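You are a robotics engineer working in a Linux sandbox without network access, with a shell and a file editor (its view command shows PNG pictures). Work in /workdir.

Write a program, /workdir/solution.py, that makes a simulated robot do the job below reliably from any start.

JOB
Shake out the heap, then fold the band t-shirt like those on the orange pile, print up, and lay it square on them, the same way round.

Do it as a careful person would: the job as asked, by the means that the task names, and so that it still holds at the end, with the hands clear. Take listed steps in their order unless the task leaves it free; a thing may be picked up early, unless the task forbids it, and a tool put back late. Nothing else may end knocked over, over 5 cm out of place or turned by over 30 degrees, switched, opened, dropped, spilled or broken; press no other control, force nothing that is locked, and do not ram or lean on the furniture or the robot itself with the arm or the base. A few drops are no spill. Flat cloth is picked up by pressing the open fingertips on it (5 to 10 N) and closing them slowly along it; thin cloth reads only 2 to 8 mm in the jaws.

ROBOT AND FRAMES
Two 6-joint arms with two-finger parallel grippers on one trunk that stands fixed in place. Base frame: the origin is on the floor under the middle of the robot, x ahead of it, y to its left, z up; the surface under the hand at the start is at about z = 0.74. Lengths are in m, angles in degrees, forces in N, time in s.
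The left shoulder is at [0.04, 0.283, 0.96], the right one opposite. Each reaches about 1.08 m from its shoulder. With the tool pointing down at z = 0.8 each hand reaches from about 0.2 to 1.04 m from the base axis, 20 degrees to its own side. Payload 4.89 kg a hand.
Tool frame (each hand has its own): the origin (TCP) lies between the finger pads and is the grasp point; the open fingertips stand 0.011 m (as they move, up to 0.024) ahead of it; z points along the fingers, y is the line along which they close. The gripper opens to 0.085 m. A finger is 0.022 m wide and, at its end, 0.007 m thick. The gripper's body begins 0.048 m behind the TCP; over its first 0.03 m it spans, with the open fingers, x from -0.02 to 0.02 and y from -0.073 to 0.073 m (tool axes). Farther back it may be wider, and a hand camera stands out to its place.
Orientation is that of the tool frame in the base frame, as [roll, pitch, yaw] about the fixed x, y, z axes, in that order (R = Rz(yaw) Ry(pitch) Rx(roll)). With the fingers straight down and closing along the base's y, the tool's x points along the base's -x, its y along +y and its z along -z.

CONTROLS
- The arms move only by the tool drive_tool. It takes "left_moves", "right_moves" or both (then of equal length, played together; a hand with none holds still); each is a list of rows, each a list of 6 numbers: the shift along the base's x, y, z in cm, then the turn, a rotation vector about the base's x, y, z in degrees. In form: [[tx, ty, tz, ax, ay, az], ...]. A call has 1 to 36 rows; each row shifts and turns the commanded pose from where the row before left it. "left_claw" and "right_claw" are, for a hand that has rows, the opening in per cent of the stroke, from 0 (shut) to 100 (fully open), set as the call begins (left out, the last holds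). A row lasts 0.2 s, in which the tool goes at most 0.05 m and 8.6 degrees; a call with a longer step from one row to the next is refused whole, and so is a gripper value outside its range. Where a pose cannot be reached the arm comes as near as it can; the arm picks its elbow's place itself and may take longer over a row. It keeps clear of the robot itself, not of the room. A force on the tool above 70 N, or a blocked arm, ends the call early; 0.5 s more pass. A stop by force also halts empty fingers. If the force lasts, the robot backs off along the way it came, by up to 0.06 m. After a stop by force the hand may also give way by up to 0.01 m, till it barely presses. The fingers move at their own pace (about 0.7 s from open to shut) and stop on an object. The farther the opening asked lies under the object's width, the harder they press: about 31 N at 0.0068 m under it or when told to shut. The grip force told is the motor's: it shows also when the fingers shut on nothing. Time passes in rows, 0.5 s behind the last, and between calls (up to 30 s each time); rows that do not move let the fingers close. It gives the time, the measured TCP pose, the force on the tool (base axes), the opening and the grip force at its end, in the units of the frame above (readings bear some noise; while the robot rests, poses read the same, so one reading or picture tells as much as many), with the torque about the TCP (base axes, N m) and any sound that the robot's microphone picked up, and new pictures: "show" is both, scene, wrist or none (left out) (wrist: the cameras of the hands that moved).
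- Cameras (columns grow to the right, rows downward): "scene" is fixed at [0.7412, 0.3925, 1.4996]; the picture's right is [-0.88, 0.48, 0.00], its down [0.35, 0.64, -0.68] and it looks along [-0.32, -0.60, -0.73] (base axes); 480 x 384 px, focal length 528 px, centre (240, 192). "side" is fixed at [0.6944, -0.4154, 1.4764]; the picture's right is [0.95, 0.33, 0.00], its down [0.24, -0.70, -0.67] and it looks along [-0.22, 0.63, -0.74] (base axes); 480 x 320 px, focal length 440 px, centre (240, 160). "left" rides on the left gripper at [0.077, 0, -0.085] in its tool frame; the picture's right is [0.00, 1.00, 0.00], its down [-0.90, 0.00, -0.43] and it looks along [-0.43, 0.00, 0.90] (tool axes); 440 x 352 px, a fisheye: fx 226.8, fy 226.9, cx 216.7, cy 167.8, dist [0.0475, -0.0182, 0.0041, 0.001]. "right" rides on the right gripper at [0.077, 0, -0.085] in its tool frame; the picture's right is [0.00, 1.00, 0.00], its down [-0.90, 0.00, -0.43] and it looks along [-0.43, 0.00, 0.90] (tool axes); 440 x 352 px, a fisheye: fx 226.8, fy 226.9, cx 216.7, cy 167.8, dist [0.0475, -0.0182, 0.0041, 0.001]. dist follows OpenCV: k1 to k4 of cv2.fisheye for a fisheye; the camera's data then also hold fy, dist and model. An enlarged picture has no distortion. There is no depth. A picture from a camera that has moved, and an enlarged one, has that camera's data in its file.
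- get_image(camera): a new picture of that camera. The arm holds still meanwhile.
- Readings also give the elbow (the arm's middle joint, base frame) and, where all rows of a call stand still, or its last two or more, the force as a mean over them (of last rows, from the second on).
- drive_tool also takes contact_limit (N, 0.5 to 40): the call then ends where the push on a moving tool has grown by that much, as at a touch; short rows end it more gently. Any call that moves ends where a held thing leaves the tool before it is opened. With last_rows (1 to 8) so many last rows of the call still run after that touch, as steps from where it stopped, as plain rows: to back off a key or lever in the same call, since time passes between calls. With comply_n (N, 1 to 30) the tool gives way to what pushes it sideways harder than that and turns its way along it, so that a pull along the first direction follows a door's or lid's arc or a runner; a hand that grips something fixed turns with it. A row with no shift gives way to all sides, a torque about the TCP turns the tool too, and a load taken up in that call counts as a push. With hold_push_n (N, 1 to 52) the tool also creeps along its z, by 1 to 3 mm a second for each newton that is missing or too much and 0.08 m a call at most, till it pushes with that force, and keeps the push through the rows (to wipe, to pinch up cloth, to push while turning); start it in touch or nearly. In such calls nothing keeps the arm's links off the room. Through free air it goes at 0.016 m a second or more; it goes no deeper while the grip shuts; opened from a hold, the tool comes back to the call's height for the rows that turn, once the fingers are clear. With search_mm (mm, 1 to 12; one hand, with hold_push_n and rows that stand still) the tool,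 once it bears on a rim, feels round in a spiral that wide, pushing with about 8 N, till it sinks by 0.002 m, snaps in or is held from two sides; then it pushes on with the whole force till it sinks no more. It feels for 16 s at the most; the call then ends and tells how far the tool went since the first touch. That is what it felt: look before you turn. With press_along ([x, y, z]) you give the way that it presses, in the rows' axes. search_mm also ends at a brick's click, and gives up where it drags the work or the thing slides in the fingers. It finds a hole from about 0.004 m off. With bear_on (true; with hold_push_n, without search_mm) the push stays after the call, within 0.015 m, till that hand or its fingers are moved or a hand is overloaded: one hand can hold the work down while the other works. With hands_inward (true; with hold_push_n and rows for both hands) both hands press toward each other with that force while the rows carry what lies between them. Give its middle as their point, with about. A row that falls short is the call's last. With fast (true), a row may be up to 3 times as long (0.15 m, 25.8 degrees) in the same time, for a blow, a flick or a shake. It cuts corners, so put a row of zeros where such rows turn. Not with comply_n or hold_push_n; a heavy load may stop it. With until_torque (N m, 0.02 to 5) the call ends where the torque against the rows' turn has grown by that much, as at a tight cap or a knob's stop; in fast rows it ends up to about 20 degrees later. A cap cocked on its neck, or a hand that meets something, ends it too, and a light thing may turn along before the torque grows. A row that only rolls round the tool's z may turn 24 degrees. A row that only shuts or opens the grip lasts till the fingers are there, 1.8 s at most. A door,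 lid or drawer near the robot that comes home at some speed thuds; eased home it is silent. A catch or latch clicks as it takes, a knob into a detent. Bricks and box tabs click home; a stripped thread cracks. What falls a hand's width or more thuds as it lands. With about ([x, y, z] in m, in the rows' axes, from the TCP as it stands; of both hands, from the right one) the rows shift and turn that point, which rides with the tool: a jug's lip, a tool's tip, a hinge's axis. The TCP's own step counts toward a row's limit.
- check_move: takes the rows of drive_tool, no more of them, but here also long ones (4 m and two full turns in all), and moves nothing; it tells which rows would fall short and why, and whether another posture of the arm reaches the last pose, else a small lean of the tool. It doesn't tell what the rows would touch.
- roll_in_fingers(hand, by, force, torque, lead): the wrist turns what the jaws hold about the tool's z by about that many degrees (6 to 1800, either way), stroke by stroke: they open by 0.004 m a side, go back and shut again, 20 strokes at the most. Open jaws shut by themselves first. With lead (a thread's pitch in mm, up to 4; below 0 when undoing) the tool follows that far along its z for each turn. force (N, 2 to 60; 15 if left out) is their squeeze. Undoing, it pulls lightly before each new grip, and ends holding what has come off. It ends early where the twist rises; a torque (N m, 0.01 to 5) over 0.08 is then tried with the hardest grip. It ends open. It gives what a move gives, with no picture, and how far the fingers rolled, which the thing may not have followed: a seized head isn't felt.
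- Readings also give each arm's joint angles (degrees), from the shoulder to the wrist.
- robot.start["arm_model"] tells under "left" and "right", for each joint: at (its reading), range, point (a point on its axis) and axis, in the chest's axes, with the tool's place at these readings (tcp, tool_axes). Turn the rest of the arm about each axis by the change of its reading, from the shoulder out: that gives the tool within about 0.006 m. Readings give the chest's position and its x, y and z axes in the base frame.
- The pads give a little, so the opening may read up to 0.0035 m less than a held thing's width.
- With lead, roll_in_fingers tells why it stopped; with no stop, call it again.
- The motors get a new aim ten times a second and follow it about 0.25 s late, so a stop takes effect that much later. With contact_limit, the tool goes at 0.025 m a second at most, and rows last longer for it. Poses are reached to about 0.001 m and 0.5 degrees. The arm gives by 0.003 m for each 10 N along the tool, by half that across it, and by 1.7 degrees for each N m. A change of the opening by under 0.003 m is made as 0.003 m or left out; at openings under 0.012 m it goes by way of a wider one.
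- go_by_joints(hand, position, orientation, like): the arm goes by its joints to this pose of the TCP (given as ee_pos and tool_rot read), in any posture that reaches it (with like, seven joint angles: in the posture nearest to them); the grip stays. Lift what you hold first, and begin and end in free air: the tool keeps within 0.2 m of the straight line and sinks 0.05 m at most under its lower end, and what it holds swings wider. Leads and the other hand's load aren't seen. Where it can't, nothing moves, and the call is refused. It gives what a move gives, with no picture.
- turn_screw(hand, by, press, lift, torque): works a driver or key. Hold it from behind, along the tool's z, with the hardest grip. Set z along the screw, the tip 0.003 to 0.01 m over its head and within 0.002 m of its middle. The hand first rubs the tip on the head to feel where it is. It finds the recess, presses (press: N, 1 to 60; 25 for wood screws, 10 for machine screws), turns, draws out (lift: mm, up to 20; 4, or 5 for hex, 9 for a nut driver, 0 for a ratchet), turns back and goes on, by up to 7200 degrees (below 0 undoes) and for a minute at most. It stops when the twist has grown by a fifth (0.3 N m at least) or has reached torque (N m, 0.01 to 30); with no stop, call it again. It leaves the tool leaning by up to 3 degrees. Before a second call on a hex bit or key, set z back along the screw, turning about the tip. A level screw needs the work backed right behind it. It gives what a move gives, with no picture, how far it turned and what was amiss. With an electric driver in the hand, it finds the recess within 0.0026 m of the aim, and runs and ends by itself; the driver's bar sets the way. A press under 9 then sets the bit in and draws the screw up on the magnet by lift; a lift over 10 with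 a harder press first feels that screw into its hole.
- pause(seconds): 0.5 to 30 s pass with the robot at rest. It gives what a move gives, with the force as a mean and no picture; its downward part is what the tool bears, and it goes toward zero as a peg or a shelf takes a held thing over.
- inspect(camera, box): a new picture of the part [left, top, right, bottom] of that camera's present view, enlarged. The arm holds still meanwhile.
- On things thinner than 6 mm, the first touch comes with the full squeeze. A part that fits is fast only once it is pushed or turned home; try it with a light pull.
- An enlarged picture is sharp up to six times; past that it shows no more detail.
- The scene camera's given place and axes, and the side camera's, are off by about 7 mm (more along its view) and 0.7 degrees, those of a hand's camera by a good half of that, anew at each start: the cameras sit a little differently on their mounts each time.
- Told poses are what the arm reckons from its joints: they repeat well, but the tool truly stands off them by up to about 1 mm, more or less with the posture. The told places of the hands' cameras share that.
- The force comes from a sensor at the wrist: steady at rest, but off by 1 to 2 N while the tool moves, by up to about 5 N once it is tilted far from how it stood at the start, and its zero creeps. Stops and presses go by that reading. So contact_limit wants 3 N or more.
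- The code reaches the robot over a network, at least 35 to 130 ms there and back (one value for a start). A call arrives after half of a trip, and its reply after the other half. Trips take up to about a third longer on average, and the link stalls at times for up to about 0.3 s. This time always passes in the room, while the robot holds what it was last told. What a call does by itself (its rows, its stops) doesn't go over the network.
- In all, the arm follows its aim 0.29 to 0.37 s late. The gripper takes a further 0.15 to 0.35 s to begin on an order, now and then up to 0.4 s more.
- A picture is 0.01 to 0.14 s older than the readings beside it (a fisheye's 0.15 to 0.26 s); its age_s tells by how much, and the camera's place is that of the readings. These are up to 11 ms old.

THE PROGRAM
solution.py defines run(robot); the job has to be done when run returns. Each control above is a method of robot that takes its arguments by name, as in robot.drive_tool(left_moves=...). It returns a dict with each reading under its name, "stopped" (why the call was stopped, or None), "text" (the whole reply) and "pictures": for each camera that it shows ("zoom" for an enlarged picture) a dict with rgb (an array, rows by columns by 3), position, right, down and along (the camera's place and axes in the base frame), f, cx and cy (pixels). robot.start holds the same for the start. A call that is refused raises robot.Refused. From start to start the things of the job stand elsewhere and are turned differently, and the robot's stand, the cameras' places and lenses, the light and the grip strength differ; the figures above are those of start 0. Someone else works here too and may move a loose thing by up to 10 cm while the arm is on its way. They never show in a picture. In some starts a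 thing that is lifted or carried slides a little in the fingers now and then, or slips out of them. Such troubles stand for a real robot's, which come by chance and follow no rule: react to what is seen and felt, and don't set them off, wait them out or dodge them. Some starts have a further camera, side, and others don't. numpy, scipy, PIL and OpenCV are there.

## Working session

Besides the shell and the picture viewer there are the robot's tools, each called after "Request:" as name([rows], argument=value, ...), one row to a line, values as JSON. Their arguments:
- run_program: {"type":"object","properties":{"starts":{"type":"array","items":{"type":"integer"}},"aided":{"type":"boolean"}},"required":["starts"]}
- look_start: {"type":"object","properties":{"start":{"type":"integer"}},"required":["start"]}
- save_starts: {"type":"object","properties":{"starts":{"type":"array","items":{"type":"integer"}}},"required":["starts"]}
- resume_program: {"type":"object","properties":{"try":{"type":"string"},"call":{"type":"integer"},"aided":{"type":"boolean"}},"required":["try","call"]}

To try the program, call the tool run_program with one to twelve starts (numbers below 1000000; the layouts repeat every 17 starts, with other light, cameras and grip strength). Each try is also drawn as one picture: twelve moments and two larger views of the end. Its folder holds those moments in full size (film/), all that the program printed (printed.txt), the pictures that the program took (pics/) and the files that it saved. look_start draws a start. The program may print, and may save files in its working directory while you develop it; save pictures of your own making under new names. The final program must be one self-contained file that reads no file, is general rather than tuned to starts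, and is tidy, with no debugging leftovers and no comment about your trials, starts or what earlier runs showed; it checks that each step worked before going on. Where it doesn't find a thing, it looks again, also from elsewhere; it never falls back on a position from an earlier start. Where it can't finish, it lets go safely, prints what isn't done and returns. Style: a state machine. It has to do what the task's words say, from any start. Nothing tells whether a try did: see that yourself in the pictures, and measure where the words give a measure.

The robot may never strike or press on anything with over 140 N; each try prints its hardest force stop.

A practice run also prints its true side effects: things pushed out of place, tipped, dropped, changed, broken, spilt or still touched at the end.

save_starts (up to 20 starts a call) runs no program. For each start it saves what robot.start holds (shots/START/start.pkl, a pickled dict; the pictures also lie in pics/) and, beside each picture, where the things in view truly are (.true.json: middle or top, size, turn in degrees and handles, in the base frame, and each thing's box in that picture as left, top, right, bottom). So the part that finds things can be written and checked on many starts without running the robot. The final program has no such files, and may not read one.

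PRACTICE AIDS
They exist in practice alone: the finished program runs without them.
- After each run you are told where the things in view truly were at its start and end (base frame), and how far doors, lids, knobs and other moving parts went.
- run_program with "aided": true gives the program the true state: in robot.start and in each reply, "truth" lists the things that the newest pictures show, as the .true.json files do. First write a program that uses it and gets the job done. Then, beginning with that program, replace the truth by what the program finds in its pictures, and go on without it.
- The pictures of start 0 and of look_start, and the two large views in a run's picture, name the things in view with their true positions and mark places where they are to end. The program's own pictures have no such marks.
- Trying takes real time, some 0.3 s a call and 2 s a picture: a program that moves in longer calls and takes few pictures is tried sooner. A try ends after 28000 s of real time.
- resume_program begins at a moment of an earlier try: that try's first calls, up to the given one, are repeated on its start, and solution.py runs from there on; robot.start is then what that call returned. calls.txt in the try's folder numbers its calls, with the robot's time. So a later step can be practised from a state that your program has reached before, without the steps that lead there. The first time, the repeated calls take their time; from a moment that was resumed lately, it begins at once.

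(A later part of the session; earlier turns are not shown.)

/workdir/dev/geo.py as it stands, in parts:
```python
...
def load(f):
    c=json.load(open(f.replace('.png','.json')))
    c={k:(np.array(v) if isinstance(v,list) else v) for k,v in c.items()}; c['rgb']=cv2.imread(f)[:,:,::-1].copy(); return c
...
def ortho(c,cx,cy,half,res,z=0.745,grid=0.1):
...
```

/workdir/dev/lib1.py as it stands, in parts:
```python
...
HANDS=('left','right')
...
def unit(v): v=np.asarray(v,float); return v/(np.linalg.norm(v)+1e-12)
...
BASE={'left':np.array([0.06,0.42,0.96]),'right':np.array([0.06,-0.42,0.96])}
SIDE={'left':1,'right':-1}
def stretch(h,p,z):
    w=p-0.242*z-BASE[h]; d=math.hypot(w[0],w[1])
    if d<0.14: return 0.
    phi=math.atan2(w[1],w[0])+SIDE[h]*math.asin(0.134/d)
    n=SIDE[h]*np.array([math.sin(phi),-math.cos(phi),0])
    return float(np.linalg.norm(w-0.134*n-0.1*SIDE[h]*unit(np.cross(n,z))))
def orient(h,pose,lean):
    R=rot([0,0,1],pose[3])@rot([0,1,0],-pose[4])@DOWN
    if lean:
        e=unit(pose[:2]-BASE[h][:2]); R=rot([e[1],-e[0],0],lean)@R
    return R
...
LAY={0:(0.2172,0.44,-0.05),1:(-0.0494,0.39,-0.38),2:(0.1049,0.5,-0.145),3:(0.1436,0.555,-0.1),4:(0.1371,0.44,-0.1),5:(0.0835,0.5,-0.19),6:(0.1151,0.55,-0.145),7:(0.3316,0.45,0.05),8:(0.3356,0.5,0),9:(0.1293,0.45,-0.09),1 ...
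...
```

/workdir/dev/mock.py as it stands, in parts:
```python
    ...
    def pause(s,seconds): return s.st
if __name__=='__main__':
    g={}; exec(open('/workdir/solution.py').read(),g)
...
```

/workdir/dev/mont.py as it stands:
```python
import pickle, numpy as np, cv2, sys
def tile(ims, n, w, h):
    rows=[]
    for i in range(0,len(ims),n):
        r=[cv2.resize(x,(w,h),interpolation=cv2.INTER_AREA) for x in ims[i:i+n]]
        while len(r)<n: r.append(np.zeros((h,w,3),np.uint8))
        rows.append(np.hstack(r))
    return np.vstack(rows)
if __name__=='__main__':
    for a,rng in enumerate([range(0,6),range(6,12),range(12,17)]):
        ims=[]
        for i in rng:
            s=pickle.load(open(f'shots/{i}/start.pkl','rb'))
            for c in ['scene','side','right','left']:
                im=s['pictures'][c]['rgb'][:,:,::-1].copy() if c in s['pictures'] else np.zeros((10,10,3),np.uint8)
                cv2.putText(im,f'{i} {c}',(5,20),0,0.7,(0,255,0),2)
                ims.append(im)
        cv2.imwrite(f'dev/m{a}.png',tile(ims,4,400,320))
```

```bash
cd /workdir; cat > dev/o.py <<'E'
import sys,cv2,numpy as np,json
from geo import *
from mont import tile
# o.py out ncols cx cy half res files...
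out=sys.argv[1]; n=int(sys.argv[2]); cx,cy,half,res=map(float,sys.argv[3:7]); ims=[]
for f in sys.argv[7:]:
    try: c=load(f)
    except Exception as e: continue
    im=ortho(c,cx,cy,half,res)
    cv2.putText(im,f.replace('runs/','').replace('/pics','').replace('_start','s').replace('.png',''),(30,24),0,0.45,(0,255,255),1); ims.append(im)
cv2.imwrite(out,tile(ims,n,ims[0].shape[1],ims[0].shape[0]))
E
python3 dev/o.py dev/v.png 3 0.65 0.05 0.45 0.002 runs/004_start0/pics/023_left.png runs/004_start4/pics/023_left.png runs/004_start9/pics/023_left.png runs/004_start7/pics/023_left.png runs/004_start0/pics/037_right.png runs/004_start4/pics/037_right.png
```

```text
(no output)
```

View /workdir/dev/v.png

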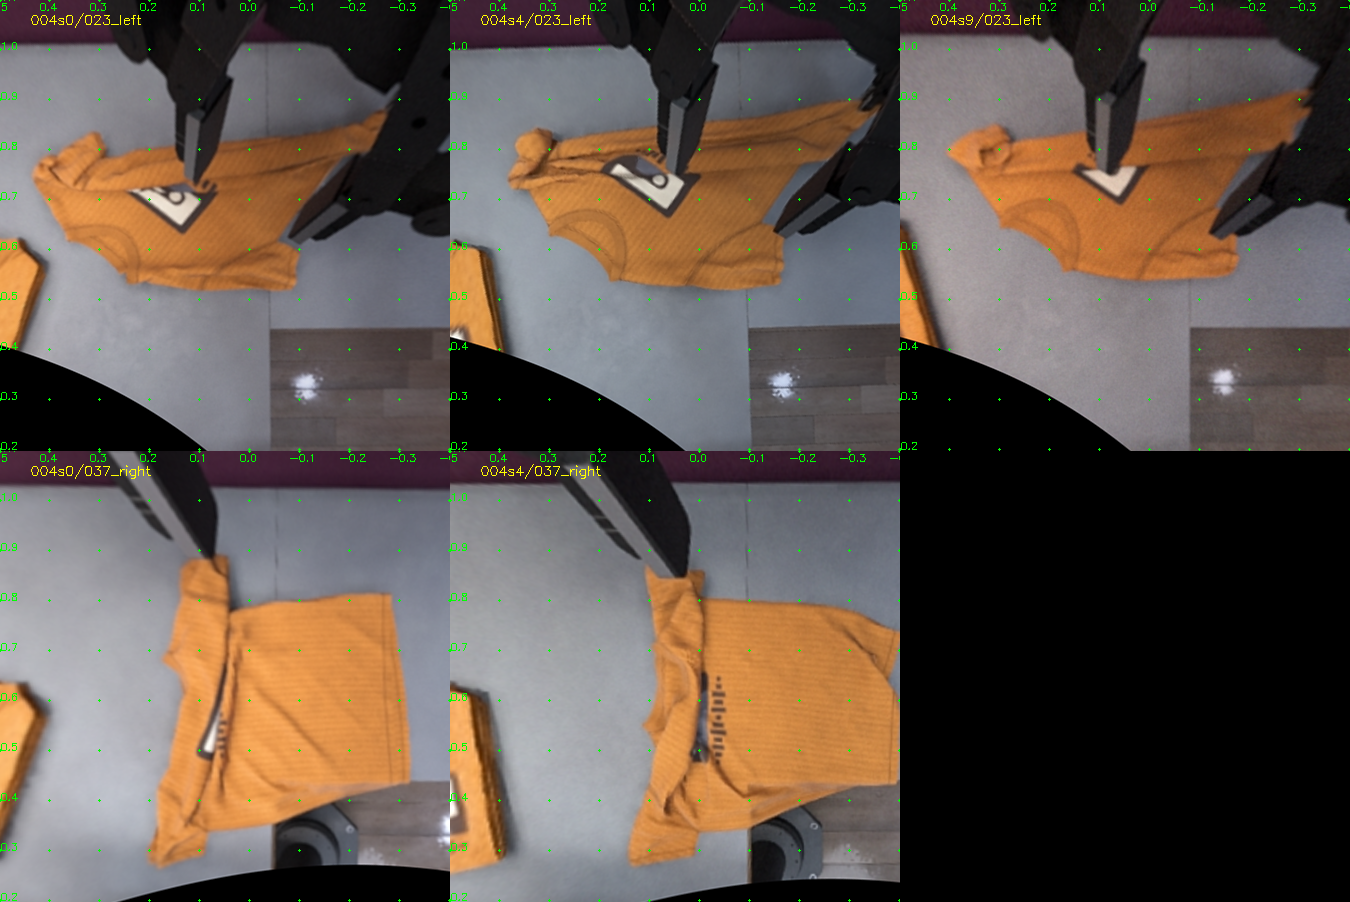

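```bash
cd /workdir; cat > dev/c1.py <<'E'
import glob,cv2,numpy as np
from geo import *
from mont import tile
fs=sorted(glob.glob('../runs/004_start*/pics/001_left.png'))
ims=[]
for f in fs:
    c=load(f); a=cv2.GaussianBlur(c['rgb'].astype('f'),(0,0),0.8)
    L=np.log(a+6)
    o=L[...,0]-L[...,2]; g=L[...,1]-L[...,2]
    H,_,_=np.histogram2d(g.ravel(),o.ravel(),bins=[88,110],range=[[-0.8,1.4],[-0.6,2.15]])
    H=cv2.resize(np.uint8(np.clip(np.log1p(H)*35,0,255))[::-1],(220,176),interpolation=0)
    H=cv2.applyColorMap(H,cv2.COLORMAP_INFERNO)
    cv2.line(H,(48,0),(48,176),(0,255,0)); cv2.line(H,(0,112),(220,112),(0,255,0)); cv2.line(H,(128,0),(128,176),(0,120,0))
    ims+= [cv2.resize(c['rgb'][:,:,::-1],(220,176),interpolation=cv2.INTER_AREA),H]
cv2.imwrite('v.png',tile(ims,6,220,176))
E
cd dev; python3 c1.py
```

```text
(no output)
```

View /workdir/dev/v.png

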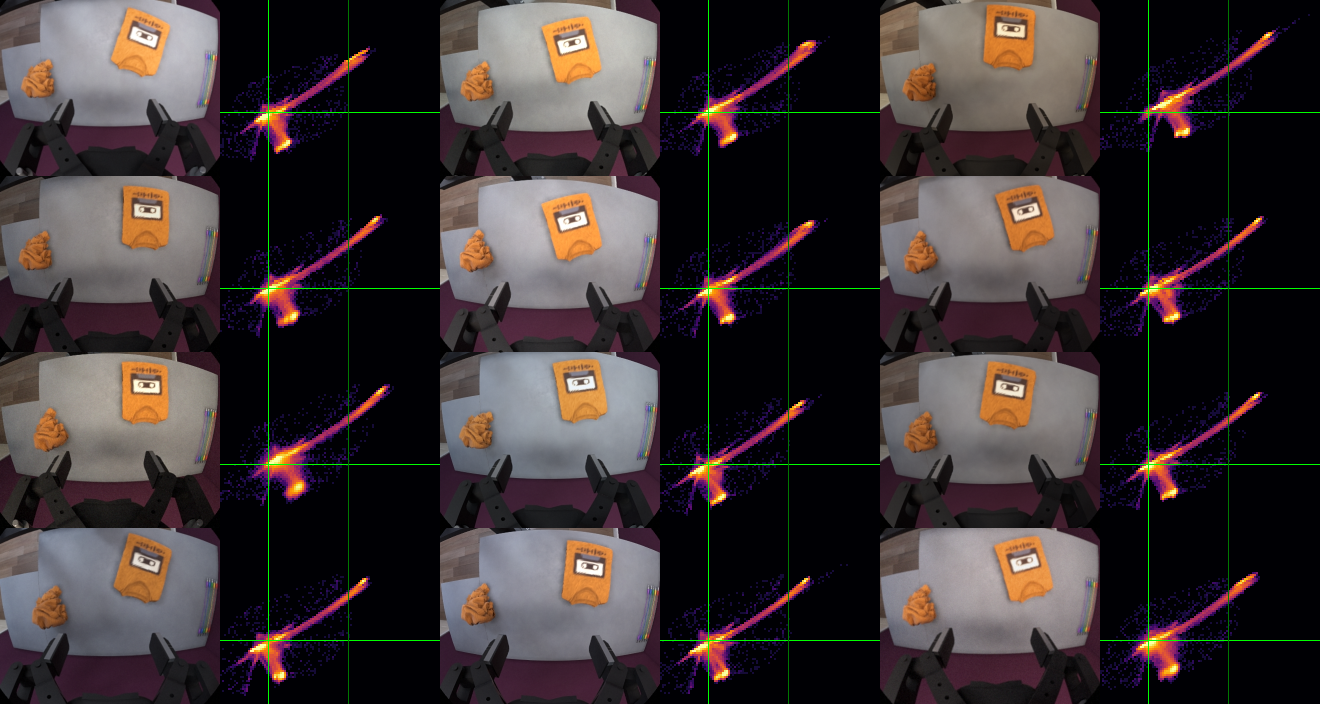

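```bash
cd /workdir; python3 -c "
import pickle,json
s=pickle.load(open('shots/0/start.pkl','rb'))
print(s.keys())
for h in ('left','right'):
    m=s['arm_model'][h]
    print(h, {k:v for k,v in m.items() if k!='joints'})
    for j in m.get('joints',[]): print('  ',j)
"; cat runs/004_start0/pics/001_left.true.json 2>/dev/null | head -30; grep -h "joints allow" -r runs/*/printed.txt | head -3; python3 - <<'E'
import json,glob
for k in range(17):
    for f in sorted(glob.glob(f'/workdir/shots/{k}/pics/*.true.json')):
        t=[x for x in json.load(open(f))['things'] if x['name']!='band t-shirt']
        if t: print(k,f[-20:],[{a:b for a,b in x.items() if a!='box'} for x in t][:2]); break
E
```

```text
dict_keys(['stopped', 'text', 'clock', 'left_ee_pos', 'left_tool_rot', 'left_ft_force', 'left_moment', 'left_opening', 'left_finger_force', 'left_joint angles', 'left_elbow', 'right_ee_pos', 'right_tool_rot', 'right_ft_force', 'right_moment', 'right_opening', 'right_finger_force', 'right_joint angles', 'right_elbow', 'chest position', 'chest axes', 'pictures', 'arm_model'])
left {'at': [8.4, -0.44, 0.0, 101.46, 101.02, 89.99, 8.39], 'range': [[-170.0, 170.0], [-95.0, 112.0], [0.0, 0.0], [2.0, 164.0], [-66.0, 273.0], [-170.0, 170.0], [-175.0, 175.0]], 'point': [[0.06, 0.42, 0.0], [0.0398, 0.2835, 0.0], [0.0398, 0.2835, 0.0], [0.0557, 0.4136, 0.425], [0.4364, 0.3573, 0.3501], [0.4178, 0.2317, 0.3501], [0.5167, 0.2171, 0.2501]], 'axis': [[0.0, 0.0, -1.0], [0.1461, 0.9893, 0.0], [0.0, 0.0, 0.0], [0.1461, 0.9893, 0.0], [-0.1461, -0.9893, 0.0], [0.9893, -0.1461, 0.0], [0.0, 0.0001, 1.0]], 'slides': [False, False, False, False, False, False, False], 'tcp': [0.5167, 0.217, 0.108], 'tool_axes': [[-1.0, 0.0002, 0.0], [0.0002, 1.0, -0.0001], [0.0, -0.0001, -1.0]]}
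right {'at': [11.22, 2.0, 0.0, 96.24, 98.22, 89.97, 11.22], 'range': [[-170.0, 170.0], [-95.0, 112.0], [0.0, 0.0], [2.0, 164.0], [-66.0, 273.0], [-170.0, 170.0], [-175.0, 175.0]], 'point': [[0.06, -0.42, 0.0], [0.0331, -0.2846, 0.0], [0.0331, -0.2846, 0.0], [0.0732, -0.4103, 0.4247], [0.4537, -0.3348, 0.3686], [0.429, -0.2102, 0.3686], [0.527, -0.1907, 0.2685]], 'axis': [[0.0, 0.0, 1.0], [-0.1946, 0.9809, 0.0], [0.0, 0.0, 0.0], [-0.1946, 0.9809, 0.0], [0.1946, -0.9809, 0.0], [-0.9809, -0.1946, 0.0003], [-0.0004, 0.0005, -1.0]], 'slides': [False, False, False, False, False, False, False], 'tcp': [0.527, -0.1906, 0.1265], 'tool_axes': [[-1.0, -0.0001, 0.0004], [-0.0001, 1.0, 0.0005], [-0.0004, 0.0005, -1.0]]}
right joints allow a turn about the tool's z of: [150.0, -190.0]
3 s/000_left.true.json [{'name': 'folded band t-shirt', 'centre': [0.548, 0.495, 0.769], 'size': [0.286, 0.372, 0.02], 'yaw': -77.0, 'tilt': 0, 'foot_top_z': [0.76, 0.779]}]
5 s/000_left.true.json [{'name': 'folded band t-shirt', 'centre': [0.49, 0.363, 0.769], 'size': [0.286, 0.372, 0.02], 'yaw': -98.0, 'tilt': 0, 'foot_top_z': [0.76, 0.779]}, {'name': 'folded band t-shirt', 'centre': [0.506, 0.363, 0.749], 'size': [0.286, 0.372, 0.02], 'yaw': -101.0, 'tilt': 0, 'foot_top_z': [0.736, 0.762]}]
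8 s/000_left.true.json [{'name': 'folded band t-shirt', 'centre': [0.501, 0.667, 0.769], 'size': [0.286, 0.372, 0.02], 'yaw': -94.0, 'tilt': 0, 'foot_top_z': [0.76, 0.779]}]
10 s/000_left.true.json [{'name': 'folded band t-shirt', 'centre': [0.531, 0.651, 0.769], 'size': [0.286, 0.372, 0.02], 'yaw': -74.0, 'tilt': 0, 'foot_top_z': [0.76, 0.779]}, {'name': 'folded band t-shirt', 'centre': [0.543, 0.66, 0.749], 'size': [0.286, 0.372, 0.02], 'yaw': -76.0, 'tilt': 0, 'foot_top_z': [0.736, 0.762]}]
11 s/000_left.true.json [{'name': 'folded band t-shirt', 'centre': [0.568, 0.542, 0.769], 'size': [0.286, 0.372, 0.02], 'yaw': -103.0, 'tilt': 0, 'foot_top_z': [0.76, 0.779]}]
12 s/000_left.true.json [{'name': 'folded band t-shirt', 'centre': [0.457, 0.669, 0.769], 'size': [0.286, 0.372, 0.02], 'yaw': -94.0, 'tilt': 0, 'foot_top_z': [0.76, 0.779]}, {'name': 'folded band t-shirt', 'centre': [0.473, 0.668, 0.749], 'size': [0.286, 0.372, 0.02], 'yaw': -96.0, 'tilt': 0, 'foot_top_z': [0.736, 0.762]}]
14 s/000_left.true.json [{'name': 'folded band t-shirt', 'centre': [0.528, 0.401, 0.769], 'size': [0.286, 0.372, 0.02], 'yaw': -73.0, 'tilt': 0, 'foot_top_z': [0.76, 0.779]}]
16 s/000_left.true.json [{'name': 'folded band t-shirt', 'centre': [0.674, 0.418, 0.769], 'size': [0.286, 0.372, 0.02], 'yaw': -78.0, 'tilt': 0, 'foot_top_z': [0.76, 0.779]}]
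```

```bash
cd /workdir/dev; cat > clr.py <<'E'
from lib1 import *
def limbs(h,p,R):
    z=R[:,2]; w=p-0.242*z; b=BASE[h]; d=w-b; r=math.hypot(d[0],d[1])
    phi=math.atan2(d[1],d[0])+SIDE[h]*math.asin(min(1,0.134/r))
    n=SIDE[h]*np.array([math.sin(phi),-math.cos(phi),0]); f=np.array([math.cos(phi),math.sin(phi),0])
    a5=SIDE[h]*unit(np.cross(n,z)); w1=w-0.1*a5; q=w1-0.134*n
    s,t=(q-b)@f,(q-b)[2]; D=min(math.hypot(s,t),0.816)
    e=math.atan2(t,s)+math.acos((0.425**2+D*D-0.392**2)/(2*0.425*D)); E=b+0.425*(math.cos(e)*f+math.sin(e)*np.array([0,0,1.]))
    return [(b+0.138*n,E+0.138*n,0.06),(E,q,0.055),(q-0.04*n,w1,0.045),(w1-0.05*a5,w,0.045),(w-0.05*z,p-0.08*z,0.048),(p+R@[0.09,0,-0.11],p+R@[-0.04,0,-0.13],0.03),(p+R@[0,0.04,-0.06],p+R@[0,-0.04,-0.06],0.025),(p-0.06*z,p,0.02),(b-[0,0,0.16],b,0.075)]
def gap(A,B):
    T=np.linspace(0,1,9)[:,None]; best=(9,)
    for i,(a,b,r) in enumerate(A):
        for j,(c,d,s) in enumerate(B):
            g=np.linalg.norm((a+T*(b-a))[:,None]-(c+T*(d-c))[None],axis=2).min()-r-s
            best=min(best,(g,i,j))
    return best
def lean2(h,pose,least):
    best=(9,0)
    for lean in range(least,100,3):
        s=stretch(h,pose[:3],orient(h,pose,lean)[:,2])
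        if s<0.797: return lean,s
        best=min(best,(s,lean))
    return best[1],best[0]
if __name__=='__main__':
  for k in (0,5,6,12,13,16):
    _,X,Y=LAY[k]
    for far in HANDS:
      near=HANDS[1-HANDS.index(far)]
      for un in (0.04,):
        for least in (0,20):
          o=[]
          for v,z in ((0.30,0.77),(0.2,0.95),(0,1.05),(-0.2,0.93),(-0.30,0.79)):
            yaw={'left':-37 if far=='left' else -70,'right':50 if far=='left' else 70}
            P={far:np.r_[X+un+0.21,Y+v,z,yaw[far],0],near:np.r_[X+un,Y+v,z,yaw[near],0]}
            L={h:lean2(h,P[h],least if h==near else 0) for h in P}
            g=gap(*[limbs(h,P[h][:3],orient(h,P[h],L[h][0])) for h in HANDS])
            o.append(f"{g[0]:.2f}({g[1]}{g[2]}) l{L['left'][0]:2d}{'!' if L['left'][1]>0.81 else ' '}r{L['right'][0]:2d}{'!' if L['right'][1]>0.81 else ' '}")
          print(k,far[0],least,'|'.join(o))
E
python3 clr.py
```

```text
0 l 0 -0.03(34) l 0 r 0 |-0.02(34) l 0 r 0 |0.01(34) l 0 r 0 |0.04(34) l 9 r 0 |0.05(35) l24 r 0 
0 l 20 0.04(34) l 0 r20 |0.05(34) l 0 r20 |0.08(35) l 0 r20 |0.08(35) l 9 r20 |0.08(35) l24 r20 
0 r 0 0.04(43) l 0 r 6 |0.02(43) l 0 r 0 |-0.01(43) l 0 r 0 |-0.03(43) l 0 r 0 |-0.03(43) l 0 r 0 
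0 r 20 0.09(53) l20 r 6 |0.09(53) l20 r 0 |0.07(43) l20 r 0 |0.04(43) l20 r 0 |0.02(43) l20 r 0 
5 l 0 -0.02(34) l 0 r 0 |-0.00(34) l 0 r 0 |0.03(34) l18 r 0 |0.05(45) l57 r 0 |0.06(45) l60!r 0 
5 l 20 0.06(34) l 0 r20 |0.07(35) l 0 r20 |0.06(35) l18 r20 |0.08(45) l57 r20 |0.08(45) l60!r20 
5 r 0 0.01(43) l 0 r 0 |-0.00(43) l 0 r 0 |-0.03(43) l 0 r 0 |0.01(43) l15 r 0 |0.06(43) l36 r 0 
5 r 20 0.09(53) l20 r 0 |0.08(53) l20 r 0 |0.05(43) l20 r 0 |0.02(43) l20 r 0 |0.07(43) l38 r 0 
6 l 0 -0.03(34) l 0 r 0 |-0.01(34) l 0 r 0 |0.02(35) l21 r 0 |0.04(45) l57 r 0 |0.05(45) l60!r 0 
6 l 20 0.05(34) l 0 r20 |0.06(35) l 0 r20 |0.05(35) l21 r20 |0.07(45) l57 r20 |0.08(45) l60!r20 
6 r 0 0.02(43) l 0 r 9 |-0.00(43) l 0 r 3 |-0.02(43) l 0 r 0 |0.00(43) l12 r 0 |0.05(43) l30 r 0 
6 r 20 0.06(53) l20 r 9 |0.07(53) l20 r 3 |0.05(43) l20 r 0 |0.03(43) l20 r 0 |0.06(43) l32 r 0 
12 l 0 -0.00(34) l 0 r12 |-0.03(34) l 0 r 0 |-0.02(34) l 0 r 0 |0.01(34) l 0 r 0 |0.03(34) l 6 r 0 
12 l 20 0.02(34) l 0 r20 |0.03(34) l 0 r20 |0.06(34) l 0 r20 |0.08(35) l 0 r20 |0.08(35) l 6 r20 
12 r 0 0.05(54) l 0 r57!|0.04(53) l 0 r30 |0.01(43) l 0 r 6 |-0.02(43) l 0 r 0 |-0.03(43) l 0 r 0 
12 r 20 0.08(54) l20 r57!|0.07(53) l20 r30 |0.07(53) l20 r 6 |0.06(43) l20 r 0 |0.04(43) l20 r 0 
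13 l 0 -0.03(34) l 0 r 0 |-0.03(34) l 0 r 0 |-0.01(34) l 0 r 0 |0.02(34) l 0 r 0 |0.04(34) l 6 r 0 
13 l 20 0.02(34) l 0 r20 |0.03(34) l 0 r20 |0.06(35) l 0 r20 |0.09(35) l 0 r20 |0.09(35) l 6 r20 
13 r 0 0.05(53) l 0 r30 |0.05(42) l 0 r15 |0.01(43) l 0 r 0 |-0.02(43) l 0 r 0 |-0.03(43) l 0 r 0 
13 r 20 0.08(53) l20 r30 |0.08(53) l20 r15 |0.08(53) l20 r 0 |0.05(43) l20 r 0 |0.04(43) l20 r 0 
16 l 0 -0.03(34) l 0 r 0 |-0.03(34) l 9 r 0 |0.00(35) l39 r 0 |0.04(45) l66!r 0 |0.04(45) l60!r 0 
16 l 20 0.05(34) l 0 r20 |0.03(35) l 9 r20 |0.03(35) l39 r20 |0.07(44) l66!r20 |0.07(45) l60!r20 
16 r 0 0.00(52) l 0 r30 |-0.00(53) l 0 r21 |-0.04(43) l 3 r 9 |0.04(43) l24 r 0 |0.12(53) l60 r 0 
16 r 20 0.03(53) l20 r30 |0.02(53) l20 r21 |0.02(43) l20 r 9 |0.05(43) l26 r 0 |0.12(53) l59 r 0 
```

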